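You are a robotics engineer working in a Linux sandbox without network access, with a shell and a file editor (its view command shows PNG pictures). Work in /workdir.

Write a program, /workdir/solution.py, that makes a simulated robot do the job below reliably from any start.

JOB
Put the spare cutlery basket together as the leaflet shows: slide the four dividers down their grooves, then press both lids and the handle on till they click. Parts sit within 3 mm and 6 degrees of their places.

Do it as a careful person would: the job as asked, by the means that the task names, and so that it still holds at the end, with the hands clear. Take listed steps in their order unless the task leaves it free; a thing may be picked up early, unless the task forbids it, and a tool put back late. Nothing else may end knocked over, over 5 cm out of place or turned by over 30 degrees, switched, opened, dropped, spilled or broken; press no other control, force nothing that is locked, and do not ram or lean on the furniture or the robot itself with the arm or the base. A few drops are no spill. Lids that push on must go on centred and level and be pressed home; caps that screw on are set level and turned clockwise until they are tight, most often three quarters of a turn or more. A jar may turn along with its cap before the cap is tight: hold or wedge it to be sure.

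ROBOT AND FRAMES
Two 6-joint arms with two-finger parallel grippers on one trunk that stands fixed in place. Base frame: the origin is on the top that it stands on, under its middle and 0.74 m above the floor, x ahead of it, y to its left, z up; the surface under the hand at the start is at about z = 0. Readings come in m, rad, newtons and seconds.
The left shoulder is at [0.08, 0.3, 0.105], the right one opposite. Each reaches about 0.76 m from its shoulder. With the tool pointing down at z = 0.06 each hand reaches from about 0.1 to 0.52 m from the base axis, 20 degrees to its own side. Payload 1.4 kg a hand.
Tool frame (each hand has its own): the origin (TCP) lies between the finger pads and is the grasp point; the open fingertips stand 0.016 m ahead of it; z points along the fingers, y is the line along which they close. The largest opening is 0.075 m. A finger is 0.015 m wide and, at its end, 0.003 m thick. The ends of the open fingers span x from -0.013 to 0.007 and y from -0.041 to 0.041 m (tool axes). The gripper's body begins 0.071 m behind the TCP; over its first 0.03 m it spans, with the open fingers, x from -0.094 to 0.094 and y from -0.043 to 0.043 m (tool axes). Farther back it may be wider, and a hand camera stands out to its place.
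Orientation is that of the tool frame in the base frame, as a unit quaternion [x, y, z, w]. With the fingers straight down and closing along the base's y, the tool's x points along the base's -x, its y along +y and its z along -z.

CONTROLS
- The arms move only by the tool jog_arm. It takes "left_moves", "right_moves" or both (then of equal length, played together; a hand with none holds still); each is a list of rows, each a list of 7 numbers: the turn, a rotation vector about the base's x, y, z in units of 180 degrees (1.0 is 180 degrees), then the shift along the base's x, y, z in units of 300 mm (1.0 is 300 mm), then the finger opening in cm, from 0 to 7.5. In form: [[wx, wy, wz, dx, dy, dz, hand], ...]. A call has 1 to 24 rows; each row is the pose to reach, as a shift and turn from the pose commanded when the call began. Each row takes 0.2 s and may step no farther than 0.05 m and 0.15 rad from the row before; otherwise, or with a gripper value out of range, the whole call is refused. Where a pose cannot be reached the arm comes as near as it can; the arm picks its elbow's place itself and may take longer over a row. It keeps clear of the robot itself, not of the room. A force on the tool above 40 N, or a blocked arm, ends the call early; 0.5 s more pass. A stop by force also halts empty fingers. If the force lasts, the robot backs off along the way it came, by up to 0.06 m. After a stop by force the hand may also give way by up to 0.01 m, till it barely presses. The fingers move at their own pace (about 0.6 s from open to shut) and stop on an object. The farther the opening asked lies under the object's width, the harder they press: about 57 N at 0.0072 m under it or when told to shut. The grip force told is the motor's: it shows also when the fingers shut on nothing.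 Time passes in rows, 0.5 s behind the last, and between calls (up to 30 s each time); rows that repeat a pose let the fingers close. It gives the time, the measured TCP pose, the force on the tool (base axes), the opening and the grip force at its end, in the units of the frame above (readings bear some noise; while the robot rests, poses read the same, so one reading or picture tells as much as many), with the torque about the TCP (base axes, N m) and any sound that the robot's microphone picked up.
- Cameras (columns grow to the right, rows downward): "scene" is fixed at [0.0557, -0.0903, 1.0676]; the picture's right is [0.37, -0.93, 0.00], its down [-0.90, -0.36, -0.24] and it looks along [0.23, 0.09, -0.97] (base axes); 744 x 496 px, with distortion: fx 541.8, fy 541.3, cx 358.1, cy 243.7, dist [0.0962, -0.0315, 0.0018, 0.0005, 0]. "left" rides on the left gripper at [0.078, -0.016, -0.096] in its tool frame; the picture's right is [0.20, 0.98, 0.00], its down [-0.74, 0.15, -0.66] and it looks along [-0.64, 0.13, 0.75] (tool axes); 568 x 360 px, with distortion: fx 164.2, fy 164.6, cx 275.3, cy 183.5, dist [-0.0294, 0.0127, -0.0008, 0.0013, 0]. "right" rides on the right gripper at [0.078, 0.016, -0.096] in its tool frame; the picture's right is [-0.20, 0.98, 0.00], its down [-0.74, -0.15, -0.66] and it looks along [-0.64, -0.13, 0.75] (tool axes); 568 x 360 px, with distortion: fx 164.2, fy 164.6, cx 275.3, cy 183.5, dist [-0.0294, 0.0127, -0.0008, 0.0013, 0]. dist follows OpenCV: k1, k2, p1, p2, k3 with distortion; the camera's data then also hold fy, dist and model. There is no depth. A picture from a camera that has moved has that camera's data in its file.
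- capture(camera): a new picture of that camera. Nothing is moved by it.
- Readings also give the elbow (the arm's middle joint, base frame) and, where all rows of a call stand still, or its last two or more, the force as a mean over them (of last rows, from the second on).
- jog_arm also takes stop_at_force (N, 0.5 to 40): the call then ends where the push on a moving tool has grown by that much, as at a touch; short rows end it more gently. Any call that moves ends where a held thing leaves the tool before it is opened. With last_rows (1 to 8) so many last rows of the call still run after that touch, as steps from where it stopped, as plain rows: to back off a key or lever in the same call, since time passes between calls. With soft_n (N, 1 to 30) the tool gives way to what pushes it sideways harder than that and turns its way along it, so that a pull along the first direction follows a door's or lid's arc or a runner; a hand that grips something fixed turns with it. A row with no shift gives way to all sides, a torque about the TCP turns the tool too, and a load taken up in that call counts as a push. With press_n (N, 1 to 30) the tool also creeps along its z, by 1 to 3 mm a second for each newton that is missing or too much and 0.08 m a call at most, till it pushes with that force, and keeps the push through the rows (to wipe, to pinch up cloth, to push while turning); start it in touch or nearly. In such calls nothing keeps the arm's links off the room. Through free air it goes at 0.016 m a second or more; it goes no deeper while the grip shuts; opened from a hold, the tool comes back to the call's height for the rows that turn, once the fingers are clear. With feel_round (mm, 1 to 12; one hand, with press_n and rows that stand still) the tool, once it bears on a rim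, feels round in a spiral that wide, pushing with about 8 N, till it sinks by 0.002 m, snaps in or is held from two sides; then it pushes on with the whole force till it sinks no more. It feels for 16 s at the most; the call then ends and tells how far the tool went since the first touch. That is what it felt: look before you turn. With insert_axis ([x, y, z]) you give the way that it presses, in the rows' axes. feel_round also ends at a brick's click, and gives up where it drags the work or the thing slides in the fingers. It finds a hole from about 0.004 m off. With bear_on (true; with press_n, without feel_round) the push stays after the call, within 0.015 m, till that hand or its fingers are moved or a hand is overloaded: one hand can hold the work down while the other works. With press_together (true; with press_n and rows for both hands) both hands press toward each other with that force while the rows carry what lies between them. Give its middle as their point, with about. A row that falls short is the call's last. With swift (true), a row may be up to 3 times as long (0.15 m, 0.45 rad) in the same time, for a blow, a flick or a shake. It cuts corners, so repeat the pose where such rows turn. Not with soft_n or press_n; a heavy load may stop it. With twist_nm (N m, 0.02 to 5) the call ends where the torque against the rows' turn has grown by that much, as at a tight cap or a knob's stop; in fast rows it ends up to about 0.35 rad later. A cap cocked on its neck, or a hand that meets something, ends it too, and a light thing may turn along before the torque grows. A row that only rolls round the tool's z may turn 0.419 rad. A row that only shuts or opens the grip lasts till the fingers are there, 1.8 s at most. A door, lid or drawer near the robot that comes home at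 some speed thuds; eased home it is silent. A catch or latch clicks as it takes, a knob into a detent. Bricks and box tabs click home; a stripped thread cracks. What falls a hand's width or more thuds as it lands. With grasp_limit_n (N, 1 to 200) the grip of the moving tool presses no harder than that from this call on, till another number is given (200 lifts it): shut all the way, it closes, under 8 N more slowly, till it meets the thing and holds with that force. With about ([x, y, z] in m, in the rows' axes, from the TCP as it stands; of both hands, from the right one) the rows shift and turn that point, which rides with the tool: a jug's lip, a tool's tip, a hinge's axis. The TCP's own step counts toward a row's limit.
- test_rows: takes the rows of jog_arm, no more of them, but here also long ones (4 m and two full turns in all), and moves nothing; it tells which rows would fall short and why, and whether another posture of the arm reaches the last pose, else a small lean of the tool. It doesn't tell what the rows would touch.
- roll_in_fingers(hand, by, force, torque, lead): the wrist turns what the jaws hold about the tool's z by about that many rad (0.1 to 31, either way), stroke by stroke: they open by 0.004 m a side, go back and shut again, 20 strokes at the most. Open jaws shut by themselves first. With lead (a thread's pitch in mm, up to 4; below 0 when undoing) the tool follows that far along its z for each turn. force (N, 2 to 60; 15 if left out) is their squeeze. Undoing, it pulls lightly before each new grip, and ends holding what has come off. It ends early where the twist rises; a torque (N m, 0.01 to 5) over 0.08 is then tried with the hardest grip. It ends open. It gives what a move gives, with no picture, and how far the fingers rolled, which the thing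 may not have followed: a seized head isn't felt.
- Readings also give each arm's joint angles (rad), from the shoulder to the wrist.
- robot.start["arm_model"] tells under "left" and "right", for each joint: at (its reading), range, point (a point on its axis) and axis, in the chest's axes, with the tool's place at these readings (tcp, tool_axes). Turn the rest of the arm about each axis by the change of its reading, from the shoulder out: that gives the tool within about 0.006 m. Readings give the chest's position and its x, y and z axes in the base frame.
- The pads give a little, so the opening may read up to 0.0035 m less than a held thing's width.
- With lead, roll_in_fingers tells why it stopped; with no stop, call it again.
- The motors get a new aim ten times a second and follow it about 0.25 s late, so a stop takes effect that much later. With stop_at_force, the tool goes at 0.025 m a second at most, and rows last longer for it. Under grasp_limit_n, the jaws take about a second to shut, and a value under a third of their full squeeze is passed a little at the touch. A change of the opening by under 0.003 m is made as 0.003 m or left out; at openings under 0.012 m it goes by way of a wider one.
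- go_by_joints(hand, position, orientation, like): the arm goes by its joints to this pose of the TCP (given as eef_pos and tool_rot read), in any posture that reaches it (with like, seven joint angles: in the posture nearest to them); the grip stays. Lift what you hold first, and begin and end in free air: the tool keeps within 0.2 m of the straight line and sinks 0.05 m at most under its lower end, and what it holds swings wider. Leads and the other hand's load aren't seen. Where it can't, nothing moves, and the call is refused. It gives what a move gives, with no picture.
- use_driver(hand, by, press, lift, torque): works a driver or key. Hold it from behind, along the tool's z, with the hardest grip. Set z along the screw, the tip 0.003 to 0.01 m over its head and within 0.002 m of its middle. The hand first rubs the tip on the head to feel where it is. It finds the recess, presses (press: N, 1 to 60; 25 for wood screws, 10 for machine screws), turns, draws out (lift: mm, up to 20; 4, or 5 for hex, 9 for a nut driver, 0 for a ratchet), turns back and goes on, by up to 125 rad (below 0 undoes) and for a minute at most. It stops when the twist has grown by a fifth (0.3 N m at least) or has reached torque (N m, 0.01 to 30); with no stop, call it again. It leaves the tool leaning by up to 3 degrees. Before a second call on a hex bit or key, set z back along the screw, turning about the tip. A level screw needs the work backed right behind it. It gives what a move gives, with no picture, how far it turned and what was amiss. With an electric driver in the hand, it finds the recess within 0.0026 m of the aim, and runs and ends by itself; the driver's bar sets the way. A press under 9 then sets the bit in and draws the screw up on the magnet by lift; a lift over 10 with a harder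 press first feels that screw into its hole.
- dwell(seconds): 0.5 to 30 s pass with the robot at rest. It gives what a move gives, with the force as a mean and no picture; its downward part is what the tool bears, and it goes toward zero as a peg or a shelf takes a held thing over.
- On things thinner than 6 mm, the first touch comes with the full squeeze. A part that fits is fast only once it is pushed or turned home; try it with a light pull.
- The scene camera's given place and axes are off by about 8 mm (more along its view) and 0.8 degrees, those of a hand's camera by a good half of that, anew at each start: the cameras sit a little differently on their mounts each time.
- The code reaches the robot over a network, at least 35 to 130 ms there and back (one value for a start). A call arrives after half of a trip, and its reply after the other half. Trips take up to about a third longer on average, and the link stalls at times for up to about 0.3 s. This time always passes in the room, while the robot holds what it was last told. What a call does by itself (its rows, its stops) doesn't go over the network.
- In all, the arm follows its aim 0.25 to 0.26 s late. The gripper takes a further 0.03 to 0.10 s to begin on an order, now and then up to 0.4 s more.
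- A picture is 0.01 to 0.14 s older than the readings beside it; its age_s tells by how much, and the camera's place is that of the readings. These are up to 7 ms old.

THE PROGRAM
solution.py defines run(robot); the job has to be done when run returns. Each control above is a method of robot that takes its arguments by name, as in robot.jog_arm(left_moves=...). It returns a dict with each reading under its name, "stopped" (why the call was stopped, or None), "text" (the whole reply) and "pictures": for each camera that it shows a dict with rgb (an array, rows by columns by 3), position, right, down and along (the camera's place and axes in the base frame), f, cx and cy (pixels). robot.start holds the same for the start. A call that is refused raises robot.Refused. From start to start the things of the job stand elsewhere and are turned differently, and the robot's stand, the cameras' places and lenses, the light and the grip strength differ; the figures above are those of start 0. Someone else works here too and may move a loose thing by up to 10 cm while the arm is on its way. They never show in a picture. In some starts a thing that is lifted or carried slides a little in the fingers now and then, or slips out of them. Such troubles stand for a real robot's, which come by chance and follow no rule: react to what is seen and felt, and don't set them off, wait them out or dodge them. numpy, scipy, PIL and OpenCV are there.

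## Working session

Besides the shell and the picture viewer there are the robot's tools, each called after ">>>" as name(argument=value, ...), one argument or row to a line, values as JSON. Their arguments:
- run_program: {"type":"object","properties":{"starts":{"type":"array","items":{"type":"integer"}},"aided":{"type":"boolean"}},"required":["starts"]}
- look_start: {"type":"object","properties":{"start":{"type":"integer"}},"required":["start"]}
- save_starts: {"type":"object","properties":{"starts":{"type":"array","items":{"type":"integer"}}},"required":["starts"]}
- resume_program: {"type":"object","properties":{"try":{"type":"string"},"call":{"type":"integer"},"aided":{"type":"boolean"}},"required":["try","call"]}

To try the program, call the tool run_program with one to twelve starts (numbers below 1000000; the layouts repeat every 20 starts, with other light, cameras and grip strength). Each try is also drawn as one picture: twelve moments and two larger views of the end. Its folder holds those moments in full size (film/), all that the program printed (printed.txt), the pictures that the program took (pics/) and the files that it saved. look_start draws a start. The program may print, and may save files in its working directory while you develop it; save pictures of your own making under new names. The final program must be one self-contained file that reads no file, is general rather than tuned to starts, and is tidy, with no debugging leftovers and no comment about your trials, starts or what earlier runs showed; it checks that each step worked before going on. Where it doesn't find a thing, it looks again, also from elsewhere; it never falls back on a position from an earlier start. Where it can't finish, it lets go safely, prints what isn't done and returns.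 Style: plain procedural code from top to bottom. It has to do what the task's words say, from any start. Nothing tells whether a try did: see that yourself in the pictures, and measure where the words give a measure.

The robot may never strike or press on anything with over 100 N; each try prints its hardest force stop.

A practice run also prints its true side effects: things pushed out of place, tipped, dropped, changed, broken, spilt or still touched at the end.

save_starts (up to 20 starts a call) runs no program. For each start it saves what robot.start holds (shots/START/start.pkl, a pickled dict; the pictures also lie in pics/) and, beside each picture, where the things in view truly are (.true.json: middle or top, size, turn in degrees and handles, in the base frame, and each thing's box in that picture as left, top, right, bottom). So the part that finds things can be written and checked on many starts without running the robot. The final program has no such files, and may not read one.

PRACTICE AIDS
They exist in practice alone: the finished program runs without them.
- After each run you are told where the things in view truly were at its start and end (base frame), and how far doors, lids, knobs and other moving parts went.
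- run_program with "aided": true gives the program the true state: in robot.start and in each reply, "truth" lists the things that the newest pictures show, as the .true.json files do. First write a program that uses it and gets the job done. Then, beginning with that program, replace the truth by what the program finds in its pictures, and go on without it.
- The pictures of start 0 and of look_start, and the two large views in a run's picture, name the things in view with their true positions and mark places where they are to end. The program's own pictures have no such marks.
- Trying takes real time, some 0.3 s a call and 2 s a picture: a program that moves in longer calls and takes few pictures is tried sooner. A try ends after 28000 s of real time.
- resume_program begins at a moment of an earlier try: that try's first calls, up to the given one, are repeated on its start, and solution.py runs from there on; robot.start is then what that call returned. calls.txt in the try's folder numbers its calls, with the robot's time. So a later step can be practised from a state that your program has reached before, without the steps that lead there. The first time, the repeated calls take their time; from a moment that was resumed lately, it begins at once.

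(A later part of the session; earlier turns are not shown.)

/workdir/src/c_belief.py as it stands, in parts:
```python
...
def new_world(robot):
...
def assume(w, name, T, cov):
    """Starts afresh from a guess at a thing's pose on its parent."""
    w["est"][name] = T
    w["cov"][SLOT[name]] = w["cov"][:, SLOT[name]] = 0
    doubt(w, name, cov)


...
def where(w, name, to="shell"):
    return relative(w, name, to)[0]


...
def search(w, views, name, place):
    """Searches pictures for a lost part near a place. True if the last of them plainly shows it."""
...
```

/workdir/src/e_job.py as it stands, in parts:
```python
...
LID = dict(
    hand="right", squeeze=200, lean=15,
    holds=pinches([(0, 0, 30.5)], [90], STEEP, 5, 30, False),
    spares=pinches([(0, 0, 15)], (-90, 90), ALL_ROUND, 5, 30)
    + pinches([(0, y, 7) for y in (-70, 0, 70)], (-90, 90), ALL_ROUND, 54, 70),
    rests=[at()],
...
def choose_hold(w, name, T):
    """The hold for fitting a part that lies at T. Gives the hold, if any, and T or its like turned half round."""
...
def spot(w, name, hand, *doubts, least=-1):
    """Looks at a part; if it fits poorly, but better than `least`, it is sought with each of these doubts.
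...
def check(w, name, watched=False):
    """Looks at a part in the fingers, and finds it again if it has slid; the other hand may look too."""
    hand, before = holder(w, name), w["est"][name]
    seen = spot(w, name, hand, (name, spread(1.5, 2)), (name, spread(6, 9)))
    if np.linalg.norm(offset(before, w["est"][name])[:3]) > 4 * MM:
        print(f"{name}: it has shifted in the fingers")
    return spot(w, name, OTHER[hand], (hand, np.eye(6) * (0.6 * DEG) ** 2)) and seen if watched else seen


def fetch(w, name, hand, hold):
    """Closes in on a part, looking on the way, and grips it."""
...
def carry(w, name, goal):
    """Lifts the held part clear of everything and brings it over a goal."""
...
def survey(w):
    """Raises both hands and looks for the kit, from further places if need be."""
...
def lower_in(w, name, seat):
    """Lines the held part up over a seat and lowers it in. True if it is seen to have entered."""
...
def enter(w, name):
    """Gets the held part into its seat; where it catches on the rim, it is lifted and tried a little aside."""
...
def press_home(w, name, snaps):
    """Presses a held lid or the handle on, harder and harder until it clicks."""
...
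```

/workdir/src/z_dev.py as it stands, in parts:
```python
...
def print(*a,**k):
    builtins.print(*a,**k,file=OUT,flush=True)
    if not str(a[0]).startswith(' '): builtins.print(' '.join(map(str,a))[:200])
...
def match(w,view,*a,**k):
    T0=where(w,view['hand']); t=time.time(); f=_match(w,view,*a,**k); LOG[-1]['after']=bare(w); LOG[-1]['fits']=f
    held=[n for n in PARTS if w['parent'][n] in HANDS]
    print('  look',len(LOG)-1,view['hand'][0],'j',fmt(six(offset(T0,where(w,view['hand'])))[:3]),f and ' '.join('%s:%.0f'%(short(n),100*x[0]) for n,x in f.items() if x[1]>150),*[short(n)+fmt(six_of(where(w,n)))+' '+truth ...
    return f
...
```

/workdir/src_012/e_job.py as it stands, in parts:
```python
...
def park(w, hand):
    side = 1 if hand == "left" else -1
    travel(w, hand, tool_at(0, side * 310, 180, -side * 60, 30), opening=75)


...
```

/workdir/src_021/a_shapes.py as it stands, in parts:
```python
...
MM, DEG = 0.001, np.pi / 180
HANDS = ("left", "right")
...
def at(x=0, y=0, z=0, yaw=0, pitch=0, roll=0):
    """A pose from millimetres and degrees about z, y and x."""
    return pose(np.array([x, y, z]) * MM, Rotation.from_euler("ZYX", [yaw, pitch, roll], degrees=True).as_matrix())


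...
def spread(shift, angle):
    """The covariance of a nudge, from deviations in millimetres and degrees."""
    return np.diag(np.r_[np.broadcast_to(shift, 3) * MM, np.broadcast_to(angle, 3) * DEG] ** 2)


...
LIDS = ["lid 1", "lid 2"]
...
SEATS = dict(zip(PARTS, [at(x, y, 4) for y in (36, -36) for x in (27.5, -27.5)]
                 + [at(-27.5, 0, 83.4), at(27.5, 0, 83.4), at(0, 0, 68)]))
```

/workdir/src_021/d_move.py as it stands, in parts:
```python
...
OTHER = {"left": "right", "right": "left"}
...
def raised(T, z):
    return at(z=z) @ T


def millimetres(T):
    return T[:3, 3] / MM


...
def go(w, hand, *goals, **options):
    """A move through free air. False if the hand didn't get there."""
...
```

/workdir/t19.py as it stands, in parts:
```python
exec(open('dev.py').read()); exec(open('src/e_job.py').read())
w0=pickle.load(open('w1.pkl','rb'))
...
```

View /workdir/v/a.png

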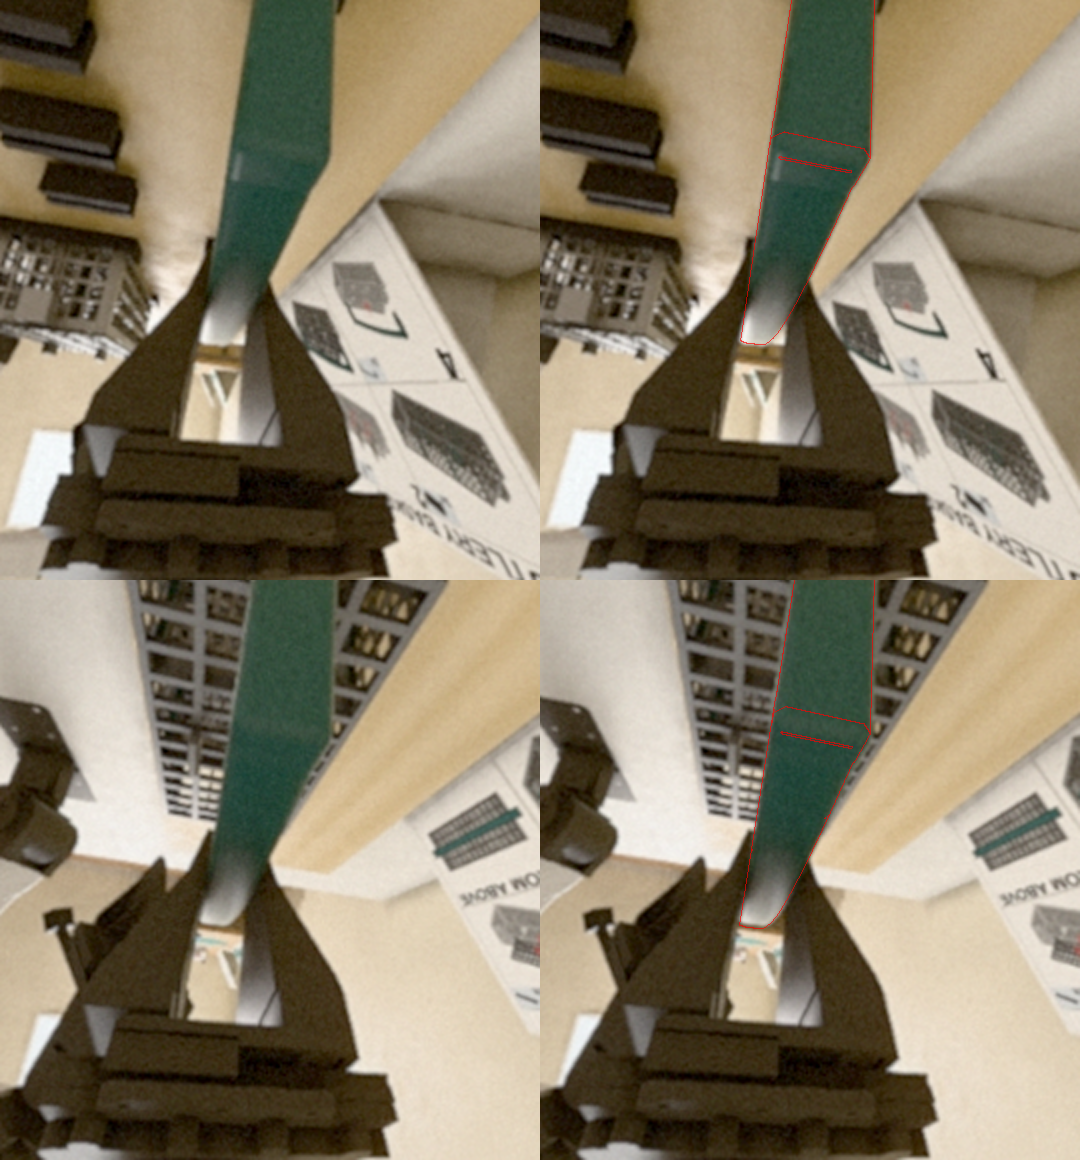

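```bash
cd /workdir && cat > stats2.py <<'EOF'
import re,glob,sys,collections,numpy as np
A=collections.defaultdict(lambda:collections.defaultdict(list))
for f in sorted(glob.glob('runs/01[9]_*/log.txt')+glob.glob('runs/02[3-9]*/log.txt')):
    stage=None; last=None
    for line in open(f):
        m=re.match(r'  (divider \d|lid \d|handle) hold',line)
        if m: stage=m.group(1); continue
        if stage and ' look ' in line:
            s=stage[0]+(stage[-1] if stage[-1].isdigit() else '')
            cam=re.search(r'look \d+ (\w)',line).group(1)
            m=re.search(r' %s:(-?\d+)'%s,line); q=int(m.group(1)) if m else 0
            h=re.search(r' %s\[(.*?)\]'%s,line)
            if h:
                p=np.array(h.group(1).split(),float); phase='over' if abs(p[1])<45 and abs(p[0])<35 else 'held'
            else: phase='free'
            last=A[stage[0],phase,cam][f[5:17]]; last.append(q)
        m=re.match(r'   refit (\w+ ?\d?) (\w+ ?\d?) (-?[\d.]+) -> (-?[\d.]+)/\d+',line)
        if m and last and float(m.group(4))>max(.65,float(m.group(3))+.06): last[-1]=max(last[-1],round(100*float(m.group(4))))
for k in sorted(A): print(k,'min per run',sorted((min(v),r[-3:]) for r,v in A[k].items())[:7],'med',np.median(sum(A[k].values(),[])))
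EOF
python stats2.py; awk '/wouldn.t go in/{f=1} f' runs/023_start519/log.txt | grep -v "refit\|guess" | cut -c1-200 | head -60
```

```text
('d', 'free', 'l') min per run [(70, '522'), (77, '213'), (78, '219'), (78, '519'), (78, '529'), (79, '211'), (79, '513')] med 87.0
('d', 'held', 'l') min per run [(66, '519'), (70, '529'), (72, '528'), (73, '219'), (75, '208'), (75, '513'), (76, '207')] med 84.0
('d', 'over', 'l') min per run [(76, '529'), (80, '208'), (81, '513'), (82, '207'), (82, '516'), (83, '512'), (83, '528')] med 90.0
('h', 'free', 'l') min per run [(0, '519'), (69, '513'), (72, '210'), (73, '525'), (74, '211'), (74, '213'), (74, '529')] med 83.0
('h', 'held', 'l') min per run [(73, '519'), (74, '216'), (75, '209'), (75, '211'), (75, '529'), (76, '210'), (78, '213')] med 83.0
('h', 'over', 'l') min per run [(56, '519'), (66, '210'), (70, '525'), (71, '209'), (72, '207'), (73, '205'), (73, '206')] med 78.0
('h', 'over', 'r') min per run [(73, '519'), (80, '205'), (80, '211'), (81, '216'), (81, '529'), (82, '512'), (82, '518')] med 87.0
('l', 'free', 'r') min per run [(0, '208'), (0, '525'), (80, '519'), (81, '207'), (82, '206'), (82, '529'), (83, '515')] med 88.0
('l', 'held', 'r') min per run [(81, '515'), (82, '219'), (83, '522'), (84, '213'), (84, '518'), (85, '205'), (85, '207')] med 89.0
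('l', 'over', 'r') min per run [(0, '208'), (78, '529'), (80, '515'), (81, '207'), (82, '206'), (82, '216'), (82, '219')] med 86.0
handle: it wouldn't go in
  r #318 t812 [-56.3 -125.1 140.6] F [-0.6 0.5 -2.1] gap 0.0 
  r #319 t815 [-0.8 -308.7 179.6] F [-1.0 1.5 -2.2] gap 75.0 
  l #320 t817 [102.8 277.2 192.9] F [-0.2 1.3 -0.7] gap 45.0 
  l #321 t820 [112.1 292.8 205.5] F [-0.4 0.8 0.4] gap 75.0 
   tried 0.69 0.70 0.44 0.40 -> 0.73  look 122 l j [-2.6 0.5 0.2] s:70 b:71 l2:91
  l #323 t825 [112.8 291.0 205.4] F [-0.3 -0.5 -0.6] gap 75.0 
  l #324 t829 [57.7 270.2 203.8] F [-0.3 -0.2 -0.3] gap 75.0 
   tried 0.79 -> 0.84  look 123 l j [-1.2 0.0 -0.4] s:84 b:71 d2:74 l1:94 l2:94
   scores [821. 575. 570. 527. 398. 359. 351. 348.]
FOUND handle 
  handle hold left [0.0 40.0 93.0 109.8 109.8 -30.4] 31 18
  l #326 t860 [58.7 269.7 204.6] F [-1.1 -0.1 -0.3] gap 75.0 
  l #327 t864 [101.3 276.7 142.8] F [-2.7 0.6 -1.1] gap 45.0 
   tried 0.79 -> 0.79  look 124 l j [1.0 -0.8 0.0] s:75 b:81 l1:81 l2:86 h:84
  l #329 t868 [102.6 276.6 114.3] F [2.1 -0.3 0.9] gap 45.0 
   tried 0.78 -> 0.78  look 125 l j [0.3 -0.5 -0.7] s:75 b:80 l1:77 h:79
  l #331 t874 [102.4 277.5 94.2] F [-0.1 -0.7 0.5] gap 45.0 
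   tried 0.82 -> 0.79  look 126 l j [-0.1 -0.1 0.1] s:77 b:80 l1:77 h:81
  l #333 t879 [103.7 278.4 92.9] F [-0.1 -0.6 1.4] gap 45.0 
  l #334 t880 [103.4 278.0 92.3] F [0.8 0.4 0.9] gap 18.0 
   tried 0.82 -> 0.78  look 127 l j [0.4 0.3 -0.3] s:68 b:83 l1:77 l2:76 h:80 h[102.5 238.4 -0.8 -0.1 1.2 -0.3] 
  l #336 t888 h[101.7 238.0 29.6 -0.0 1.2 -0.4] F [-1.7 0.7 -0.7] gap 18.0 
   tried 0.82 -> 0.77  look 128 l j [0.4 0.7 0.5] s:67 b:83 l1:79 l2:79 h:82 h[103.3 238.4 29.4 -0.1 1.1 -0.4] 
  l #338 t899 h[49.8 120.8 115.4 -0.3 0.2 0.4] F [-2.0 1.5 -2.2] gap 18.0 
   tried 0.77 0.75 0.59 0.53 -> 0.86  look 129 l j [0.2 1.0 -0.7] s:85 b:77 l1:92 l2:91 h:77 h[51.9 121.1 116.5 -0.7 -0.0 0.3] 
  l #340 t911 h[-2.0 3.0 115.1 0.4 0.5 0.1] F [-2.3 2.4 -2.8] gap 18.0 
   tried 0.82 -> 0.83  look 130 l j [-0.1 -0.5 2.3] s:84 b:67 d2:79 d4:76 l1:90 l2:82 h:73 h[-1.1 2.6 112.8 0.7 0.3 0.1] 
  r #342 t920 [-0.4 -308.9 179.6] F [1.3 -1.9 1.2] gap 75.0 
  r #343 t923 [-56.3 -127.7 142.9] F [1.1 -0.4 -0.7] gap 0.0 
  r #344 t925 [-55.7 -126.6 142.4] F [0.7 -0.5 0.9] gap 0.0 
  l #345 t926 h[-0.8 1.6 96.7 0.7 0.3 0.2] F [3.3 -0.9 1.8] gap 18.0 
   tried 0.83 -> 0.83  look 131 l j [-0.3 -0.5 0.2] s:82 b:72 d2:84 l1:88 l2:83 h:68 h[-0.2 1.2 96.9 0.4 0.4 0.3] 
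   tried 0.74 0.81 -> 0.79  look 132 r j [-0.1 -0.5 -0.1] s:81 b:72 l1:82 l2:86 h:80 h[-0.3 1.2 97.2 0.4 0.4 0.2] 
  l #348 t939 h[-0.6 1.3 93.0 0.5 0.4 0.3] F [2.1 -1.8 1.5] gap 18.0 
   tried 0.83 -> 0.82  look 133 l j [0.1 -0.4 0.2] s:80 b:73 d2:80 l1:87 l2:81 h:69 h[0.1 0.7 92.8 0.2 0.3 0.3] 
   tried 0.81 -> 0.80  look 134 r j [-0.1 0.0 -0.0] s:82 b:73 l1:81 l2:86 h:79 h[-0.3 0.9 92.6 0.4 0.4 0.1] 
  l #351 t951 h[-0.8 0.6 93.0 0.1 0.3 -0.1] F [-0.8 -0.5 -0.7] gap 18.0 
   tried 0.83 -> 0.82  look 135 l j [-0.3 -0.4 0.1] s:81 b:72 d2:82 l1:87 l2:82 h:67 h[-0.3 -0.1 93.4 -0.3 0.3 -0.1] 
   tried 0.81 -> 0.80  look 136 r j [0.0 0.1 0.1] s:82 b:73 l1:82 l2:86 h:79 h[-0.5 -0.0 93.6 -0.2 0.3 -0.3] 
  l #354 t962 h[-0.2 -1.0 94.8 -0.3 0.0 -0.2] F [-1.1 0.4 -1.7] gap 18.0 
   tried 0.83 -> 0.83  look 137 l j [0.4 0.3 -0.3] s:83 b:70 d2:81 l1:88 l2:82 h:70 h[1.0 -0.9 95.5 -0.8 0.0 -0.1] 
   tried 0.80 -> 0.80  look 138 r j [-0.0 0.0 0.0] s:80 b:73 l1:83 l2:87 h:78 h[0.7 -0.7 95.7 -0.7 0.1 -0.3] 
  l #357 t973 h[1.0 -0.4 95.6 -0.5 -0.3 -0.1] F [0.5 -0.4 0.0] gap 18.0 
   tried 0.82 -> 0.83  look 139 l j [0.4 0.7 -0.2] s:84 b:73 d2:79 l1:88 l2:81 h:71 h[2.8 0.1 96.0 -0.7 -0.4 0.0] 
   tried 0.80 -> 0.79  look 140 r j [-0.0 0.2 0.0] s:81 b:72 l1:82 l2:87 h:78 h[2.4 0.3 96.2 -0.7 -0.3 -0.2] 
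  l #360 t984 h[1.2 0.8 97.6 -0.2 -0.3 -0.1] F [-1.6 2.1 -2.9] gap 18.0 
   tried 0.82 -> 0.84  look 141 l j [0.1 0.0 0.1] s:84 b:74 d2:81 l1:88 l2:81 h:71 h[2.2 0.8 97.9 -0.4 -0.4 -0.2] 
   tried 0.81 -> 0.79  look 142 r j [0.0 0.1 -0.0] s:80 b:72 l1:82 l2:87 h:78 h[2.2 0.8 98.0 -0.3 -0.3 -0.2] 
  l #363 t994 h[1.1 -2.3 94.3 -0.1 -0.4 -0.3] F [1.1 -1.6 1.4] gap 18.0 
   tried 0.81 -> 0.84  look 143 l j [1.6 1.1 -0.6] s:84 b:73 d2:77 l1:88 l2:82 h:71 h[3.2 -1.5 94.3 -0.6 -0.3 0.4] 
   tried 0.80 -> 0.79  look 144 r j [0.0 0.0 -0.0] s:80 b:72 l1:82 l2:89 h:80 h[2.9 -1.3 94.3 -0.4 -0.2 0.2] 
  l #366 t1006 h[1.0 -0.4 94.5 -0.3 -0.2 0.4] F [-1.4 0.6 -0.4] gap 18.0 
   tried 0.82 -> 0.83  look 145 l j [0.4 0.2 0.1] s:81 b:72 d2:81 l1:88 l2:81 h:68 h[2.4 -0.4 94.4 -0.6 -0.2 0.5] 
   tried 0.80 -> 0.79  look 146 r j [0.0 0.0 -0.0] s:80 b:72 l1:81 l2:88 h:77 h[2.0 -0.2 94.6 -0.6 -0.1 0.3] 
  l #369 t1017 h[-1.0 1.8 96.0 0.0 0.3 0.1] F [2.1 -2.1 3.0] gap 18.0 
   tried 0.84 -> 0.82  look 147 l j [0.2 0.5 -0.0] s:82 b:72 d2:84 l1:86 l2:82 h:66 h[0.2 1.7 95.9 -0.4 0.2 0.3] 
   tried 0.80 -> 0.79  look 148 r j [0.0 0.0 0.0] s:81 b:72 l1:82 l2:85 h:80 h[0.0 1.8 96.0 -0.3 0.2 0.2] 
  l #372 t1028 h[-1.0 0.7 95.4 -0.2 0.2 0.1] F [-1.5 1.8 -1.1] gap 18.0 
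   tried 0.83 -> 0.82  look 149 l j [0.4 0.4 -0.3] s:82 b:72 d2:86 l1:86 l2:82 h:66 h[0.6 1.0 95.8 -0.6 0.2 0.4] 
```

```bash
cd /workdir && grep -v refit runs/023_start528/log.txt | awk '/lid 1 hold/{f=1} /lid 2 hold/{f=0} f' | cut -c1-170 | sed -n '14,75p' | sed 's/   tried.*-> //; s/ gap.*//; s/s:[0-9]* b:[0-9]*//; s/d[0-9]:[0-9]* //g'
```

```text
0.88  look 51 r j [-0.0 -0.4 0.1] b:82 l1:86 l2:89 l1[36.0 -279.1 -0.1 0.2 0.2 -0.4] 
  r #150 t350 l1[35.1 -279.3 30.3 0.2 0.4 -0.4] F [0.2 -0.4 -1.9]
0.85  look 52 r j [-0.5 -0.4 0.4]  l1:90 l2:86 l1[36.1 -278.6 30.0 0.6 0.5 -0.2] 
  r #152 t357 l1[6.2 -139.3 111.8 0.5 0.5 -0.1] F [2.3 0.0 1.3]
0.83  look 53 r j [1.8 4.0 -0.5]  l1:90 l2:85 l1[2.7 -141.3 112.1 0.3 0.5 -0.4] 
  r #154 t364 l1[-27.5 -1.3 112.6 -0.1 0.3 0.1] F [0.5 -1.5 -0.3]
0.75  look 54 r j [0.9 3.1 1.0]  l1:85 h:88 l1[-30.1 -2.2 111.2 -0.6 0.9 0.4] 
  r #156 t369 l1[-27.1 2.4 104.4 1.3 0.1 0.2] F [1.3 1.9 0.6]
0.82  look 55 r j [-0.4 0.9 0.3]  l1:85 h:89 l1[-27.5 3.0 104.8 1.6 0.2 0.5] 
  r #158 t372 l1[-27.4 1.7 96.0 2.0 -0.0 0.1] F [0.3 1.5 -0.3]
0.82  look 56 r j [-0.3 0.1 -0.1]  l1:87 h:89 l1[-27.1 1.8 96.4 2.1 -0.2 0.1] 
  r #160 t374 l1[-28.7 2.3 93.0 2.1 -0.0 -0.0] F [-0.5 -0.9 -1.3]
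  r #161 t375 l1[-27.4 3.4 91.6 2.3 -0.2 -0.0] F [-0.3 0.8 0.5]
  r #162 t376 l1[-27.8 -0.9 88.1 2.3 0.1 -0.2] F [1.0 1.9 1.7]
  r #163 t377 l1[-27.7 -0.8 88.1 2.3 0.1 -0.2] F [-1.2 -0.3 -1.6]
0.82  look 57 r j [0.1 -0.2 -0.2]  l1:86 h:91 l1[-27.4 -0.6 88.4 2.4 0.1 -0.2] 
  r #165 t380 l1[-27.7 0.1 88.0 1.5 -0.2 -0.0] F [-1.4 -2.3 -0.4]
  r #166 t381 l1[-27.5 -0.1 87.9 1.1 -0.3 0.0] F [-1.1 -2.3 1.7]
  r #167 t382 l1[-27.6 0.1 87.9 1.0 -0.3 0.4] F [-1.2 -1.3 3.8]
  r #168 t384 l1[-27.1 0.0 87.4 0.6 -0.3 0.0] F [-2.8 -2.8 4.3]
0.83  look 58 r j [0.1 -0.1 -0.6]  l1:86 h:90 l1[-26.4 0.0 87.9 1.6 -0.4 -0.3] 
CAUGHT lid 1 [[0.6, 0.0, 1.8], [1.7, -0.0, 7.2]]
lid 1: it isn't seen to have gone in, so it is lifted again
  r #170 t387 l1[-26.9 0.4 96.2 1.6 -0.2 -0.4] F [-1.0 -0.7 -1.3]
  r #171 t388 l1[-27.1 2.4 103.0 1.9 -0.1 -0.1] F [-1.0 -1.2 -0.9]
0.82  look 59 r j [0.4 -0.5 0.5]  l1:86 h:91 l1[-26.3 1.9 102.3 1.9 -0.5 -0.1] 
  r #173 t391 l1[-27.4 2.4 97.0 1.8 -0.2 -0.0] F [1.0 -0.2 0.7]
0.81  look 60 r j [-0.2 0.1 0.2]  l1:87 h:91 l1[-27.1 2.5 97.1 2.0 0.1 0.1] 
  r #175 t393 l1[-27.6 2.3 92.6 1.6 0.2 0.1] F [1.2 1.0 1.0]
  r #176 t395 l1[-27.9 2.7 88.8 2.1 0.2 0.1] F [2.0 2.0 0.3]
  r #177 t396 l1[-27.1 -1.4 88.3 2.1 0.1 0.1] F [0.8 2.1 0.0]
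  r #178 t397 l1[-27.7 -0.7 88.6 2.1 0.1 0.1] F [0.7 0.5 0.8]
0.83  look 61 r j [0.3 -0.0 -0.3]  l1:87 h:91 l1[-27.4 -0.8 89.0 2.3 0.4 0.1] 
  r #180 t400 l1[-27.3 -0.6 88.9 1.6 -0.2 -0.2] F [0.5 -0.9 0.6]
  r #181 t401 l1[-27.1 -0.2 88.3 1.1 -0.4 -0.1] F [-0.3 -2.5 1.0]
  r #182 t402 l1[-27.2 0.1 88.2 0.9 -0.6 0.1] F [1.2 0.9 4.5]
  r #183 t403 l1[-26.9 -0.0 87.9 0.6 -0.7 -0.1] F [-2.2 -2.7 3.2]
0.83  look 62 r j [-0.2 -0.0 -0.4]  l1:85 h:91 l1[-26.4 0.3 88.2 1.4 -0.8 -0.3] 
CAUGHT lid 1 [[0.6, 0.3, 2.4], [1.7, 0.2, 7.1]]
lid 1: it isn't seen to have gone in, so it is lifted again
  r #185 t406 l1[-27.2 -0.5 95.0 1.2 -0.5 -0.3] F [0.4 -0.1 -1.0]
  r #186 t407 l1[-27.1 1.7 103.5 1.9 -0.2 -0.1] F [-0.8 0.2 -0.2]
0.81  look 63 r j [-0.5 0.6 0.8]  l1:86 h:91 l1[-27.1 2.5 103.1 1.8 -0.3 0.0] 
  r #188 t410 l1[-26.8 2.0 98.0 1.8 -0.1 -0.1] F [0.0 -0.1 1.0]
0.83  look 64 r j [-0.1 0.0 -0.1]  l1:86 h:91 l1[-26.2 2.1 98.2 2.0 -0.1 -0.1] 
  r #190 t412 l1[-27.1 2.0 96.6 1.9 -0.0 -0.1] F [-0.4 1.6 0.6]
0.83  look 65 r j [-0.1 0.2 -0.1]  l1:88 h:92 l1[-26.3 2.1 96.6 2.0 0.0 -0.1] 
  r #192 t415 l1[-26.8 2.3 93.1 1.9 0.1 -0.1] F [0.0 0.8 0.9]
  r #193 t416 l1[-27.6 2.4 88.5 1.9 0.4 -0.0] F [1.2 1.1 1.5]
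  r #194 t417 l1[-27.3 -0.6 88.6 2.1 0.6 -0.2] F [0.9 0.8 0.0]
  r #195 t418 l1[-27.5 -0.3 88.7 2.3 0.1 -0.1] F [0.8 1.2 1.0]
0.84  look 66 r j [0.5 -0.6 -0.2]  l1:87 h:93 l1[-26.7 -0.7 88.6 2.6 0.5 -0.2] 
  r #197 t421 l1[-27.5 -0.5 88.7 2.2 0.3 0.1] F [-0.2 -0.8 0.4]
0.84  look 67 r j [0.5 -0.3 -0.1]  l1:87 h:92 l1[-26.7 -0.6 88.6 2.4 0.3 -0.1] 
  r #199 t423 l1[-27.5 -0.8 87.6 1.4 -0.0 0.2] F [0.1 -2.1 -0.7]
  r #200 t424 l1[-27.4 -1.2 85.8 0.4 -0.1 0.1] F [-2.0 -1.2 1.0]
0.83  look 68 r j [-0.5 0.5 0.0]  l1:88 h:92 l1[-27.3 -0.6 85.8 0.5 0.1 0.2] 
  r #202 t427 l1[-28.2 -0.3 84.7 -0.0 0.1 0.3] F [0.5 -0.4 8.3]
  r #203 t428 l1[-28.5 -0.4 84.3 -0.2 0.3 0.3] F [-1.5 -1.0 12.2]
  r #204 t430 l1[-29.3 -0.4 82.9 -0.2 0.4 0.3] F [0.0 -1.0 16.1]
  r #205 t431 l1[-28.5 -0.6 84.1 -0.2 0.1 0.2] F [-1.4 -0.9 2.1]
0.83  look 69 r j [0.2 -0.4 0.0]  l1:88 h:93 l1[-27.7 -0.6 84.1 0.2 0.4 0.2] 
```

```bash
cd /workdir && for r in 515 518 519; do echo == $r; grep -v refit runs/023_start$r/log.txt | grep -B11 "CAUGHT lid" | cut -c1-170 | sed 's/   tried.*-> //; s/ gap.*//; s/s:[0-9]* b:[0-9]*//; s/d[0-9]:[0-9]* //g'; done
```

```text
== 515
  r #273 t641 l2[27.3 2.2 88.3 2.0 0.3 -0.0] F [5.2 4.0 3.1]
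  r #274 t642 l2[27.2 -0.7 88.8 2.1 0.1 0.1] F [1.9 3.3 0.6]
  r #275 t644 l2[27.0 -0.4 88.8 2.1 0.1 0.1] F [1.7 0.6 0.6]
0.83  look 106 r j [-0.3 0.2 0.3]  l1:86 l2:84 h:95 l2[26.9 1.1 88.7 2.0 -0.2 0.0] 
  r #277 t654 l2[27.2 -0.8 88.6 2.0 -0.2 -0.1] F [0.8 1.4 -0.6]
0.84  look 107 r j [-0.1 0.2 0.1]  l1:88 l2:83 h:95 l2[27.1 0.7 88.7 2.0 -0.1 -0.0] 
  r #279 t663 l2[27.9 -1.4 88.9 1.3 -0.0 0.0] F [-1.4 -0.6 -1.3]
  r #280 t664 l2[28.3 0.2 87.9 1.1 -0.4 -0.2] F [1.9 0.5 2.3]
  r #281 t665 l2[28.4 0.2 88.0 0.8 -0.7 0.1] F [0.7 -0.7 2.2]
  r #282 t666 l2[28.8 -0.2 87.7 0.7 -0.6 -0.1] F [-1.3 -1.0 3.1]
0.83  look 108 r j [0.0 -0.1 -0.5]  l1:89 l2:85 h:95 l2[28.9 0.7 88.2 1.0 -0.6 -0.5] 
CAUGHT lid 2 [[0.7, 0.7, 3.1], [2.2, 0.7, 6.6]]
== 518
0.81  look 86 r j [-0.1 0.3 -0.1]  l1:83 l2:85 h:95 l2[27.5 2.4 96.4 1.4 0.3 0.2] 
  r #233 t489 l2[28.6 3.6 94.2 2.3 -0.2 0.1] F [3.5 2.9 0.2]
  r #234 t490 l2[27.4 1.3 89.6 2.2 -0.1 -0.2] F [1.2 1.7 0.5]
  r #235 t492 l2[26.9 -1.7 87.9 2.2 0.1 0.0] F [2.5 3.6 0.6]
  r #236 t493 l2[26.8 -1.3 88.1 2.1 0.1 0.0] F [-1.2 -0.8 -0.8]
0.84  look 87 r j [-0.2 -0.5 -0.1]  l1:86 l2:86 h:95 l2[27.8 -0.4 88.4 2.2 0.2 -0.0] 
  r #238 t496 l2[27.3 0.1 87.7 1.4 0.0 -0.3] F [1.1 -1.1 -0.2]
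  r #239 t497 l2[27.3 0.8 88.3 0.8 -0.2 -0.0] F [0.0 -1.2 1.1]
  r #240 t499 l2[27.4 0.6 88.2 0.7 -0.5 0.2] F [1.1 0.0 3.5]
  r #241 t500 l2[28.3 -0.5 87.7 0.7 -0.4 -0.1] F [-2.1 -1.9 3.1]
0.83  look 88 r j [-0.4 0.1 -0.7]  l1:86 l2:86 h:95 l2[28.8 0.7 88.6 1.0 -0.7 -0.3] 
CAUGHT lid 2 [[0.8, 0.7, 3.6], [1.9, 0.6, 6.9]]
== 519
0.79  look 72 r j [0.0 0.0 0.0]  l1:82 l2:84 h:90 l2[27.7 2.3 96.6 2.4 0.1 -0.2] 
  r #203 t474 l2[26.9 2.9 91.9 2.2 0.1 -0.1] F [2.4 1.3 1.4]
  r #204 t475 l2[26.8 2.7 89.9 2.2 -0.1 0.2] F [1.6 1.5 0.3]
  r #205 t476 l2[27.4 -1.2 89.4 2.0 0.2 0.1] F [0.0 -0.3 -1.1]
  r #206 t478 l2[27.7 -0.7 89.7 2.2 -0.1 0.2] F [2.3 1.9 0.7]
0.81  look 73 r j [-0.5 0.3 -0.1]  l1:84 l2:85 h:90 l2[27.7 -0.2 89.8 2.3 0.3 0.3] 
  r #208 t481 l2[27.8 0.2 88.4 1.8 -0.2 -0.2] F [-0.1 -0.5 -0.1]
  r #209 t482 l2[27.2 0.7 88.2 1.0 -0.2 0.0] F [-2.1 -1.8 0.6]
  r #210 t483 l2[27.3 0.7 88.0 0.9 -0.5 0.2] F [1.1 0.0 3.0]
  r #211 t484 l2[28.0 -0.3 87.7 0.8 -0.5 -0.1] F [-1.1 -0.8 3.3]
0.81  look 74 r j [0.0 -0.1 -0.5]  l1:85 l2:85 h:90 l2[28.5 0.1 88.2 1.4 -0.3 -0.2] 
CAUGHT lid 2 [[0.7, 0.1, 2.5], [1.3, 0.0, 7.1]]
```

```bash
cd /workdir && python - <<'EOF'
def sub(p,a,b):
    s=open(p).read(); assert s.count(a)==1,(p,a,s.count(a)); open(p,'w').write(s.replace(a,b))
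sub('src/e_job.py','''    return spot(w, name, OTHER[hand], (hand, np.eye(6) * (0.6 * DEG) ** 2)) and seen if watched else seen
''','''    return watched and spot(w, name, OTHER[hand], (hand, np.eye(6) * (0.6 * DEG) ** 2)) or seen
''')
EOF
cat > src/y_entry.py <<'EOF'

def variant(y0, y1, y2):
    return [[at(y=2.5, z=13, roll=2)],
           [at(y=2.5, z=9.5, roll=2), at(y=2.5, z=6, roll=2), at(y=-2.5, z=6, roll=2), at(y=y0, z=6, roll=2)],
           [at(y=y1, z=3, roll=1), at(y=y2), at(-2, -2, yaw=1), at(2, -2, yaw=-1)]]
VARIANTS = [variant(-0.3, -0.5, -1), variant(-0.8, -1.8, -2), variant(-0.8, -3, -3)]
def run(robot):
    w = new_world(robot); survey(w)
    for name in LIDS:
        hold, lying = choose_hold(w, name, where(w, name))
        if not np.allclose(lying, where(w, name)): assume(w, name, lying, spread(2, 1))
        fetch(w, name, "right", hold); carry(w, name, SEATS[name]); out = []
        for k in range(9):
            LID["entry"] = VARIANTS[k % 3]
            n = w['robot'].n
            ok = lower_in(w, name, SEATS[name]); out.append(int(ok))
            print(' TRY', k % 3, ok, w['robot'].n - n)
            if k < 8 or not ok: go(w, "right", raised(where(w, "right"), max(0, 98 - millimetres(where(w, name))[2])), step=8)
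        print('RESULT', name, out[0::3], out[1::3], out[2::3])
        if not ok: enter(w, name)
        press_home(w, name, w["snaps"])
    for hand in HANDS[::-1]:
        park(w, hand)
EOF
./build.sh e_job.py y_entry.py z_dev.py
```

```text
(no output)
```

>>> run_program(
  starts=[600,603,604,605,607,608,615,618],
)

```text
start 600: the program ran to its end; ended at 744 s after 483 calls; force stops 0; side effects: none; picture: runs/024_start600/film.png
truly, at the start (base frame, m): basket divider middle [0.343, 0.135, 0.061], turned -90.0 degrees; basket divider middle [0.343, 0.19, 0.061], turned -90.0 degrees; basket divider middle [0.343, 0.245, 0.061], turned -90.0 degrees; basket divider middle [0.343, 0.3, 0.061], turned -90.0 degrees; grid lid middle [0.328, -0.345, 0.035], turned -90.0 degrees; grid lid middle [0.418, -0.345, 0.035], turned -90.0 degrees; bow handle middle [0.438, 0.175, 0.073], turned -90.0 degrees; basket shell middle [0.293, -0.065, 0.067], turned -90.0 degrees; basket kit board middle [0.363, -0.065, 0.022], turned -90.0 degrees; basket leaflet middle [0.644, -0.056, 0.133], turned -88.0 degrees
truly, at the end (base frame, m): basket divider middle [0.343, 0.135, 0.061], turned -90.0 degrees; basket divider middle [0.343, 0.19, 0.061], turned -90.0 degrees; basket divider middle [0.343, 0.245, 0.061], turned -90.0 degrees; basket divider middle [0.343, 0.3, 0.061], turned -90.0 degrees; grid lid middle [0.265, -0.066, 0.118], turned -90.0 degrees; grid lid middle [0.32, -0.066, 0.118], turned -90.0 degrees; bow handle middle [0.438, 0.175, 0.073], turned -90.0 degrees; basket shell middle [0.292, -0.066, 0.067], turned -90.0 degrees; basket kit board middle [0.363, -0.065, 0.022], turned -90.0 degrees
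RESULT lid 1 [1, 1, 1] [1, 1, 1] [1, 1, 1]
RESULT lid 2 [1, 1, 1] [1, 1, 1] [1, 1, 1]
real 1316 cpu 330

start 603: the program ran to its end; ended at 1004 s after 439 calls; force stops 0; side effects: none; picture: runs/024_start603/film.png
truly, at the start (base frame, m): basket divider middle [0.293, 0.235, 0.061], turned -90.0 degrees; basket divider middle [0.293, 0.29, 0.061], turned -90.0 degrees; basket divider middle [0.293, 0.345, 0.061], turned -90.0 degrees; basket divider middle [0.293, 0.4, 0.061], turned -90.0 degrees; grid lid middle [0.278, -0.245, 0.035], turned -90.0 degrees; grid lid middle [0.368, -0.245, 0.035], turned -90.0 degrees; bow handle middle [0.388, 0.275, 0.073], turned -90.0 degrees; basket shell middle [0.243, 0.035, 0.067], turned -90.0 degrees; basket kit board middle [0.313, 0.035, 0.022], turned -90.0 degrees; basket leaflet middle [0.6, 0.038, 0.133], turned -90.0 degrees
truly, at the end (base frame, m): basket divider middle [0.293, 0.235, 0.061], turned -90.0 degrees; basket divider middle [0.293, 0.29, 0.061], turned -90.0 degrees; basket divider middle [0.293, 0.345, 0.061], turned -90.0 degrees; basket divider middle [0.293, 0.4, 0.061], turned -90.0 degrees; grid lid middle [0.215, 0.034, 0.118], turned -90.0 degrees; grid lid middle [0.27, 0.034, 0.118], turned -90.0 degrees; bow handle middle [0.388, 0.275, 0.073], turned -90.0 degrees; basket shell middle [0.242, 0.034, 0.067], turned -90.0 degrees; basket kit board middle [0.313, 0.035, 0.022], turned -90.0 degrees
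RESULT lid 1 [1, 1, 1] [1, 1, 1] [1, 1, 1]
RESULT lid 2 [1, 1, 1] [1, 1, 1] [1, 1, 1]
real 1754 cpu 640

start 604: the program ran to its end; ended at 723 s after 480 calls; force stops 0; side effects: none; picture: runs/024_start604/film.png
truly, at the start (base frame, m): basket divider middle [0.293, 0.185, 0.061], turned -90.0 degrees; basket divider middle [0.293, 0.24, 0.061], turned -90.0 degrees; basket divider middle [0.293, 0.295, 0.061], turned -90.0 degrees; basket divider middle [0.293, 0.35, 0.061], turned -90.0 degrees; grid lid middle [0.278, -0.295, 0.035], turned -90.0 degrees; grid lid middle [0.368, -0.295, 0.035], turned -90.0 degrees; bow handle middle [0.388, 0.225, 0.073], turned -90.0 degrees; basket kit board middle [0.313, -0.015, 0.022], turned -90.0 degrees; basket shell middle [0.243, -0.015, 0.067], turned -90.0 degrees; basket leaflet middle [0.595, -0.005, 0.133], turned -90.0 degrees
truly, at the end (base frame, m): basket divider middle [0.293, 0.185, 0.061], turned -90.0 degrees; basket divider middle [0.293, 0.24, 0.061], turned -90.0 degrees; basket divider middle [0.293, 0.295, 0.061], turned -90.0 degrees; basket divider middle [0.293, 0.35, 0.061], turned -90.0 degrees; grid lid middle [0.215, -0.016, 0.118], turned -90.0 degrees; grid lid middle [0.27, -0.016, 0.118], turned -90.0 degrees; bow handle middle [0.388, 0.225, 0.073], turned -90.0 degrees; basket shell middle [0.243, -0.016, 0.067], turned -90.0 degrees; basket kit board middle [0.313, -0.015, 0.022], turned -90.0 degrees
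RESULT lid 1 [1, 1, 1] [1, 1, 1] [1, 1, 1]
RESULT lid 2 [1, 1, 1] [1, 1, 0] [1, 1, 1]
real 1273 cpu 333

start 605: the program ran to its end; ended at 596 s after 368 calls; force stops 0; side effects: none; picture: runs/024_start605/film.png
truly, at the start (base frame, m): basket divider middle [0.343, 0.235, 0.061], turned -90.0 degrees; basket divider middle [0.343, 0.29, 0.061], turned -90.0 degrees; basket divider middle [0.343, 0.345, 0.061], turned -90.0 degrees; basket divider middle [0.343, 0.4, 0.061], turned -90.0 degrees; grid lid middle [0.328, -0.245, 0.035], turned -90.0 degrees; grid lid middle [0.418, -0.245, 0.035], turned -90.0 degrees; bow handle middle [0.445, 0.275, 0.073], turned -90.0 degrees; basket shell middle [0.293, 0.035, 0.067], turned -90.0 degrees; basket kit board middle [0.363, 0.035, 0.022], turned -90.0 degrees; basket leaflet middle [0.641, 0.019, 0.133], turned -90.0 degrees
truly, at the end (base frame, m): basket divider middle [0.343, 0.235, 0.061], turned -90.0 degrees; basket divider middle [0.343, 0.29, 0.061], turned -90.0 degrees; basket divider middle [0.343, 0.345, 0.061], turned -90.0 degrees; basket divider middle [0.343, 0.4, 0.061], turned -90.0 degrees; grid lid middle [0.266, 0.034, 0.118], turned -90.0 degrees; grid lid middle [0.321, 0.034, 0.118], turned -90.0 degrees; bow handle middle [0.445, 0.275, 0.073], turned -90.0 degrees; basket shell middle [0.293, 0.034, 0.067], turned -90.0 degrees; basket kit board middle [0.363, 0.035, 0.022], turned -90.0 degrees
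RESULT lid 1 [1, 1, 1] [1, 1, 1] [1, 1, 1]
RESULT lid 2 [1, 1, 1] [1, 1, 1] [1, 1, 1]
real 1023 cpu 249

start 607: the program ran to its end; ended at 610 s after 398 calls; force stops 0; side effects: none; picture: runs/024_start607/film.png
truly, at the start (base frame, m): basket divider middle [0.293, 0.085, 0.061], turned -90.0 degrees; basket divider middle [0.293, 0.14, 0.061], turned -90.0 degrees; basket divider middle [0.293, 0.195, 0.061], turned -90.0 degrees; basket divider middle [0.293, 0.25, 0.061], turned -90.0 degrees; grid lid middle [0.278, -0.395, 0.035], turned -90.0 degrees; grid lid middle [0.368, -0.395, 0.035], turned -90.0 degrees; bow handle middle [0.388, 0.125, 0.073], turned -90.0 degrees; basket leaflet middle [0.595, -0.177, 0.133], turned -88.0 degrees; basket kit board middle [0.313, -0.115, 0.022], turned -90.0 degrees; basket shell middle [0.243, -0.115, 0.067], turned -90.0 degrees
truly, at the end (base frame, m): basket divider middle [0.293, 0.085, 0.061], turned -90.0 degrees; basket divider middle [0.293, 0.14, 0.061], turned -90.0 degrees; basket divider middle [0.293, 0.195, 0.061], turned -90.0 degrees; basket divider middle [0.293, 0.25, 0.061], turned -90.0 degrees; grid lid middle [0.215, -0.116, 0.118], turned -90.0 degrees; grid lid middle [0.27, -0.116, 0.118], turned -90.0 degrees; bow handle middle [0.388, 0.125, 0.073], turned -90.0 degrees; basket shell middle [0.242, -0.116, 0.067], turned -90.0 degrees; basket kit board middle [0.313, -0.115, 0.022], turned -90.0 degrees; basket leaflet middle [0.595, -0.177, 0.133], turned -88.0 degrees
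RESULT lid 1 [1, 1, 1] [1, 1, 1] [1, 1, 1]
RESULT lid 2 [1, 1, 1] [1, 1, 1] [1, 1, 1]
real 1145 cpu 277

start 608: the program ran to its end; ended at 618 s after 416 calls; force stops 0; side effects: none; picture: runs/024_start608/film.png
truly, at the start (base frame, m): basket divider middle [0.343, 0.085, 0.061], turned -90.0 degrees; basket divider middle [0.343, 0.14, 0.061], turned -90.0 degrees; basket divider middle [0.343, 0.195, 0.061], turned -90.0 degrees; basket divider middle [0.343, 0.25, 0.061], turned -90.0 degrees; grid lid middle [0.328, -0.395, 0.035], turned -90.0 degrees; grid lid middle [0.418, -0.395, 0.035], turned -90.0 degrees; bow handle middle [0.438, 0.125, 0.073], turned -90.0 degrees; basket kit board middle [0.363, -0.115, 0.022], turned -90.0 degrees; basket shell middle [0.293, -0.115, 0.067], turned -90.0 degrees; basket leaflet middle [0.638, -0.115, 0.133], turned -90.0 degrees
truly, at the end (base frame, m): basket divider middle [0.343, 0.085, 0.061], turned -90.0 degrees; basket divider middle [0.343, 0.14, 0.061], turned -90.0 degrees; basket divider middle [0.343, 0.195, 0.061], turned -90.0 degrees; basket divider middle [0.343, 0.25, 0.061], turned -90.0 degrees; grid lid middle [0.265, -0.116, 0.118], turned -90.0 degrees; grid lid middle [0.32, -0.116, 0.118], turned -90.0 degrees; bow handle middle [0.438, 0.125, 0.073], turned -90.0 degrees; basket shell middle [0.292, -0.116, 0.067], turned -90.0 degrees; basket kit board middle [0.363, -0.115, 0.022], turned -90.0 degrees
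RESULT lid 1 [1, 1, 1] [1, 1, 1] [1, 1, 1]
RESULT lid 2 [1, 1, 1] [1, 1, 1] [1, 1, 1]
real 1149 cpu 268

start 615: the program ran to its end; ended at 588 s after 377 calls; force stops 0; side effects: none; picture: runs/024_start615/film.png
truly, at the start (base frame, m): basket divider middle [0.343, 0.135, 0.061], turned -90.0 degrees; basket divider middle [0.343, 0.19, 0.061], turned -90.0 degrees; basket divider middle [0.343, 0.245, 0.061], turned -90.0 degrees; basket divider middle [0.343, 0.3, 0.061], turned -90.0 degrees; grid lid middle [0.328, -0.345, 0.035], turned -90.0 degrees; grid lid middle [0.418, -0.345, 0.035], turned -90.0 degrees; bow handle middle [0.438, 0.175, 0.073], turned -90.0 degrees; basket shell middle [0.293, -0.065, 0.067], turned -90.0 degrees; basket kit board middle [0.363, -0.065, 0.022], turned -90.0 degrees; basket leaflet middle [0.641, -0.035, 0.133], turned -89.0 degrees
truly, at the end (base frame, m): basket divider middle [0.343, 0.135, 0.061], turned -90.0 degrees; basket divider middle [0.343, 0.19, 0.061], turned -90.0 degrees; basket divider middle [0.343, 0.245, 0.061], turned -90.0 degrees; basket divider middle [0.343, 0.3, 0.061], turned -90.0 degrees; grid lid middle [0.265, -0.066, 0.118], turned -90.0 degrees; grid lid middle [0.32, -0.066, 0.118], turned -90.0 degrees; bow handle middle [0.438, 0.175, 0.073], turned -90.0 degrees; basket shell middle [0.292, -0.066, 0.067], turned -90.0 degrees; basket kit board middle [0.363, -0.065, 0.022], turned -90.0 degrees
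RESULT lid 1 [1, 1, 1] [1, 1, 1] [1, 1, 1]
RESULT lid 2 [1, 1, 1] [1, 1, 1] [1, 1, 1]
real 1058 cpu 254

start 618: the program ran to its end; ended at 354 s after 215 calls; force stops 0; side effects: none; picture: runs/024_start618/film.png
truly, at the start (base frame, m): basket divider middle [0.343, 0.135, 0.061], turned -90.0 degrees; basket divider middle [0.343, 0.19, 0.061], turned -90.0 degrees; basket divider middle [0.343, 0.245, 0.061], turned -90.0 degrees; basket divider middle [0.343, 0.3, 0.061], turned -90.0 degrees; grid lid middle [0.328, -0.345, 0.035], turned -90.0 degrees; grid lid middle [0.418, -0.345, 0.035], turned -90.0 degrees; bow handle middle [0.438, 0.175, 0.073], turned -90.0 degrees; basket kit board middle [0.363, -0.065, 0.022], turned -90.0 degrees; basket shell middle [0.293, -0.065, 0.067], turned -90.0 degrees; basket leaflet middle [0.638, -0.065, 0.133], turned -90.0 degrees
truly, at the end (base frame, m): basket divider middle [0.343, 0.135, 0.061], turned -90.0 degrees; basket divider middle [0.343, 0.19, 0.061], turned -90.0 degrees; basket divider middle [0.343, 0.245, 0.061], turned -90.0 degrees; basket divider middle [0.343, 0.3, 0.061], turned -90.0 degrees; grid lid middle [0.265, -0.065, 0.118], turned -90.0 degrees; grid lid middle [0.445, -0.254, 0.035], turned -88.0 degrees; bow handle middle [0.438, 0.175, 0.073], turned -90.0 degrees; basket kit board middle [0.363, -0.065, 0.022], turned -90.0 degrees; basket shell middle [0.293, -0.066, 0.067], turned -90.0 degrees; basket leaflet middle [0.638, -0.065, 0.133], turned -90.0 degrees
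RESULT lid 1 [1, 1, 1] [1, 1, 1] [1, 1, 1]
UNSEEN lid 2 0.2645248718155694
CRASH e, "it isn't where it was")
    ~~~~^^^^^^^^^^^^^^^^^^^^^^^^^^^^^^^^^^
  File "solution.py", line 1167, in lose
    raise Setback(reason)
<run_path>.Setback: it isn't where it was

real 689 cpu 170
```

```bash
cd /workdir && cat > t20.py <<'EOF'
import re,glob,collections,numpy as np,sys
A=collections.defaultdict(list)
for f in sorted(glob.glob('runs/%s_*/log.txt'%sys.argv[1])):
    L=[l for l in open(f) if 'refit' not in l]
    for i,l in enumerate(L):
        m=re.match(r' TRY (\d) (\w+) (\d+)',l)
        if m:
            k=i-1
            while ' look ' in L[k] or 'shifted' in L[k] or 'UNSEEN' in L[k]: k-=1
            n=0; ys=[]
            while ' look ' not in L[k]:
                n+=1; ys.append(np.array(re.search(r'l\d\[(.*?)\]',L[k]).group(1).split(),float)); k-=1
            A[int(m.group(1))].append((m.group(2)=='True',n,int(m.group(3)),ys[-1][1]))
for k in A:
    a=np.array(A[k]); print(k,len(a),'ok',a[:,0].sum(),'steps',np.bincount(a[:,1].astype(int)),'calls',a[:,2].mean().round(1),'y first',a[:,3].mean().round(2),a[:,3].std().round(2))
EOF
python t20.py 024; grep -v refit runs/024_start604/log.txt | grep -B10 "TRY 1 False" | cut -c1-170 | sed 's/   tried.*-> //; s/ gap.*//; s/s:[0-9]* b:[0-9]*//; s/d[0-9]:[0-9]* //g'
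```

```text
0 45 ok 45.0 steps [ 0  0 36  9] calls 19.4 y first -0.15 0.46
1 45 ok 44.0 steps [ 0  0 22 17  6] calls 19.3 y first -0.3 0.48
2 45 ok 45.0 steps [ 0  0  4 31 10] calls 19.4 y first -0.53 0.5
0.87  look 160 r j [-0.5 0.7 0.5]  l1:90 l2:92 h:97 l2[26.7 -0.3 87.4 2.0 0.0 0.3] 
  r #430 t650 l2[27.2 -0.6 87.9 1.9 -0.0 0.2] F [0.0 0.2 -2.4]
0.87  look 161 r j [-0.5 0.8 0.2]  l1:90 l2:92 h:96 l2[26.8 -0.4 88.4 2.1 -0.0 0.2] 
  r #432 t652 l2[27.0 -0.2 89.9 2.2 -0.1 0.1] F [-0.9 0.8 -1.3]
0.87  look 162 r j [0.0 -0.2 -0.0]  l1:89 l2:92 h:96 l2[27.6 -0.4 90.2 2.3 -0.2 0.1] 
  r #434 t655 l2[27.8 0.2 91.0 2.0 -0.4 0.0] F [-1.1 -0.8 -2.3]
  r #435 t656 l2[27.6 0.3 87.0 1.2 -0.2 -0.2] F [-0.9 -0.7 0.0]
  r #436 t658 l2[27.1 0.7 86.8 1.0 -0.4 0.1] F [0.0 -0.5 1.7]
  r #437 t659 l2[28.2 -0.5 87.1 0.8 -0.3 -0.3] F [-1.2 -1.4 1.6]
0.87  look 163 r j [-0.5 0.1 -0.5]  l1:90 l2:91 h:96 l2[28.8 -0.2 87.7 1.2 -0.5 -0.5] 
 TRY 1 False 35
```

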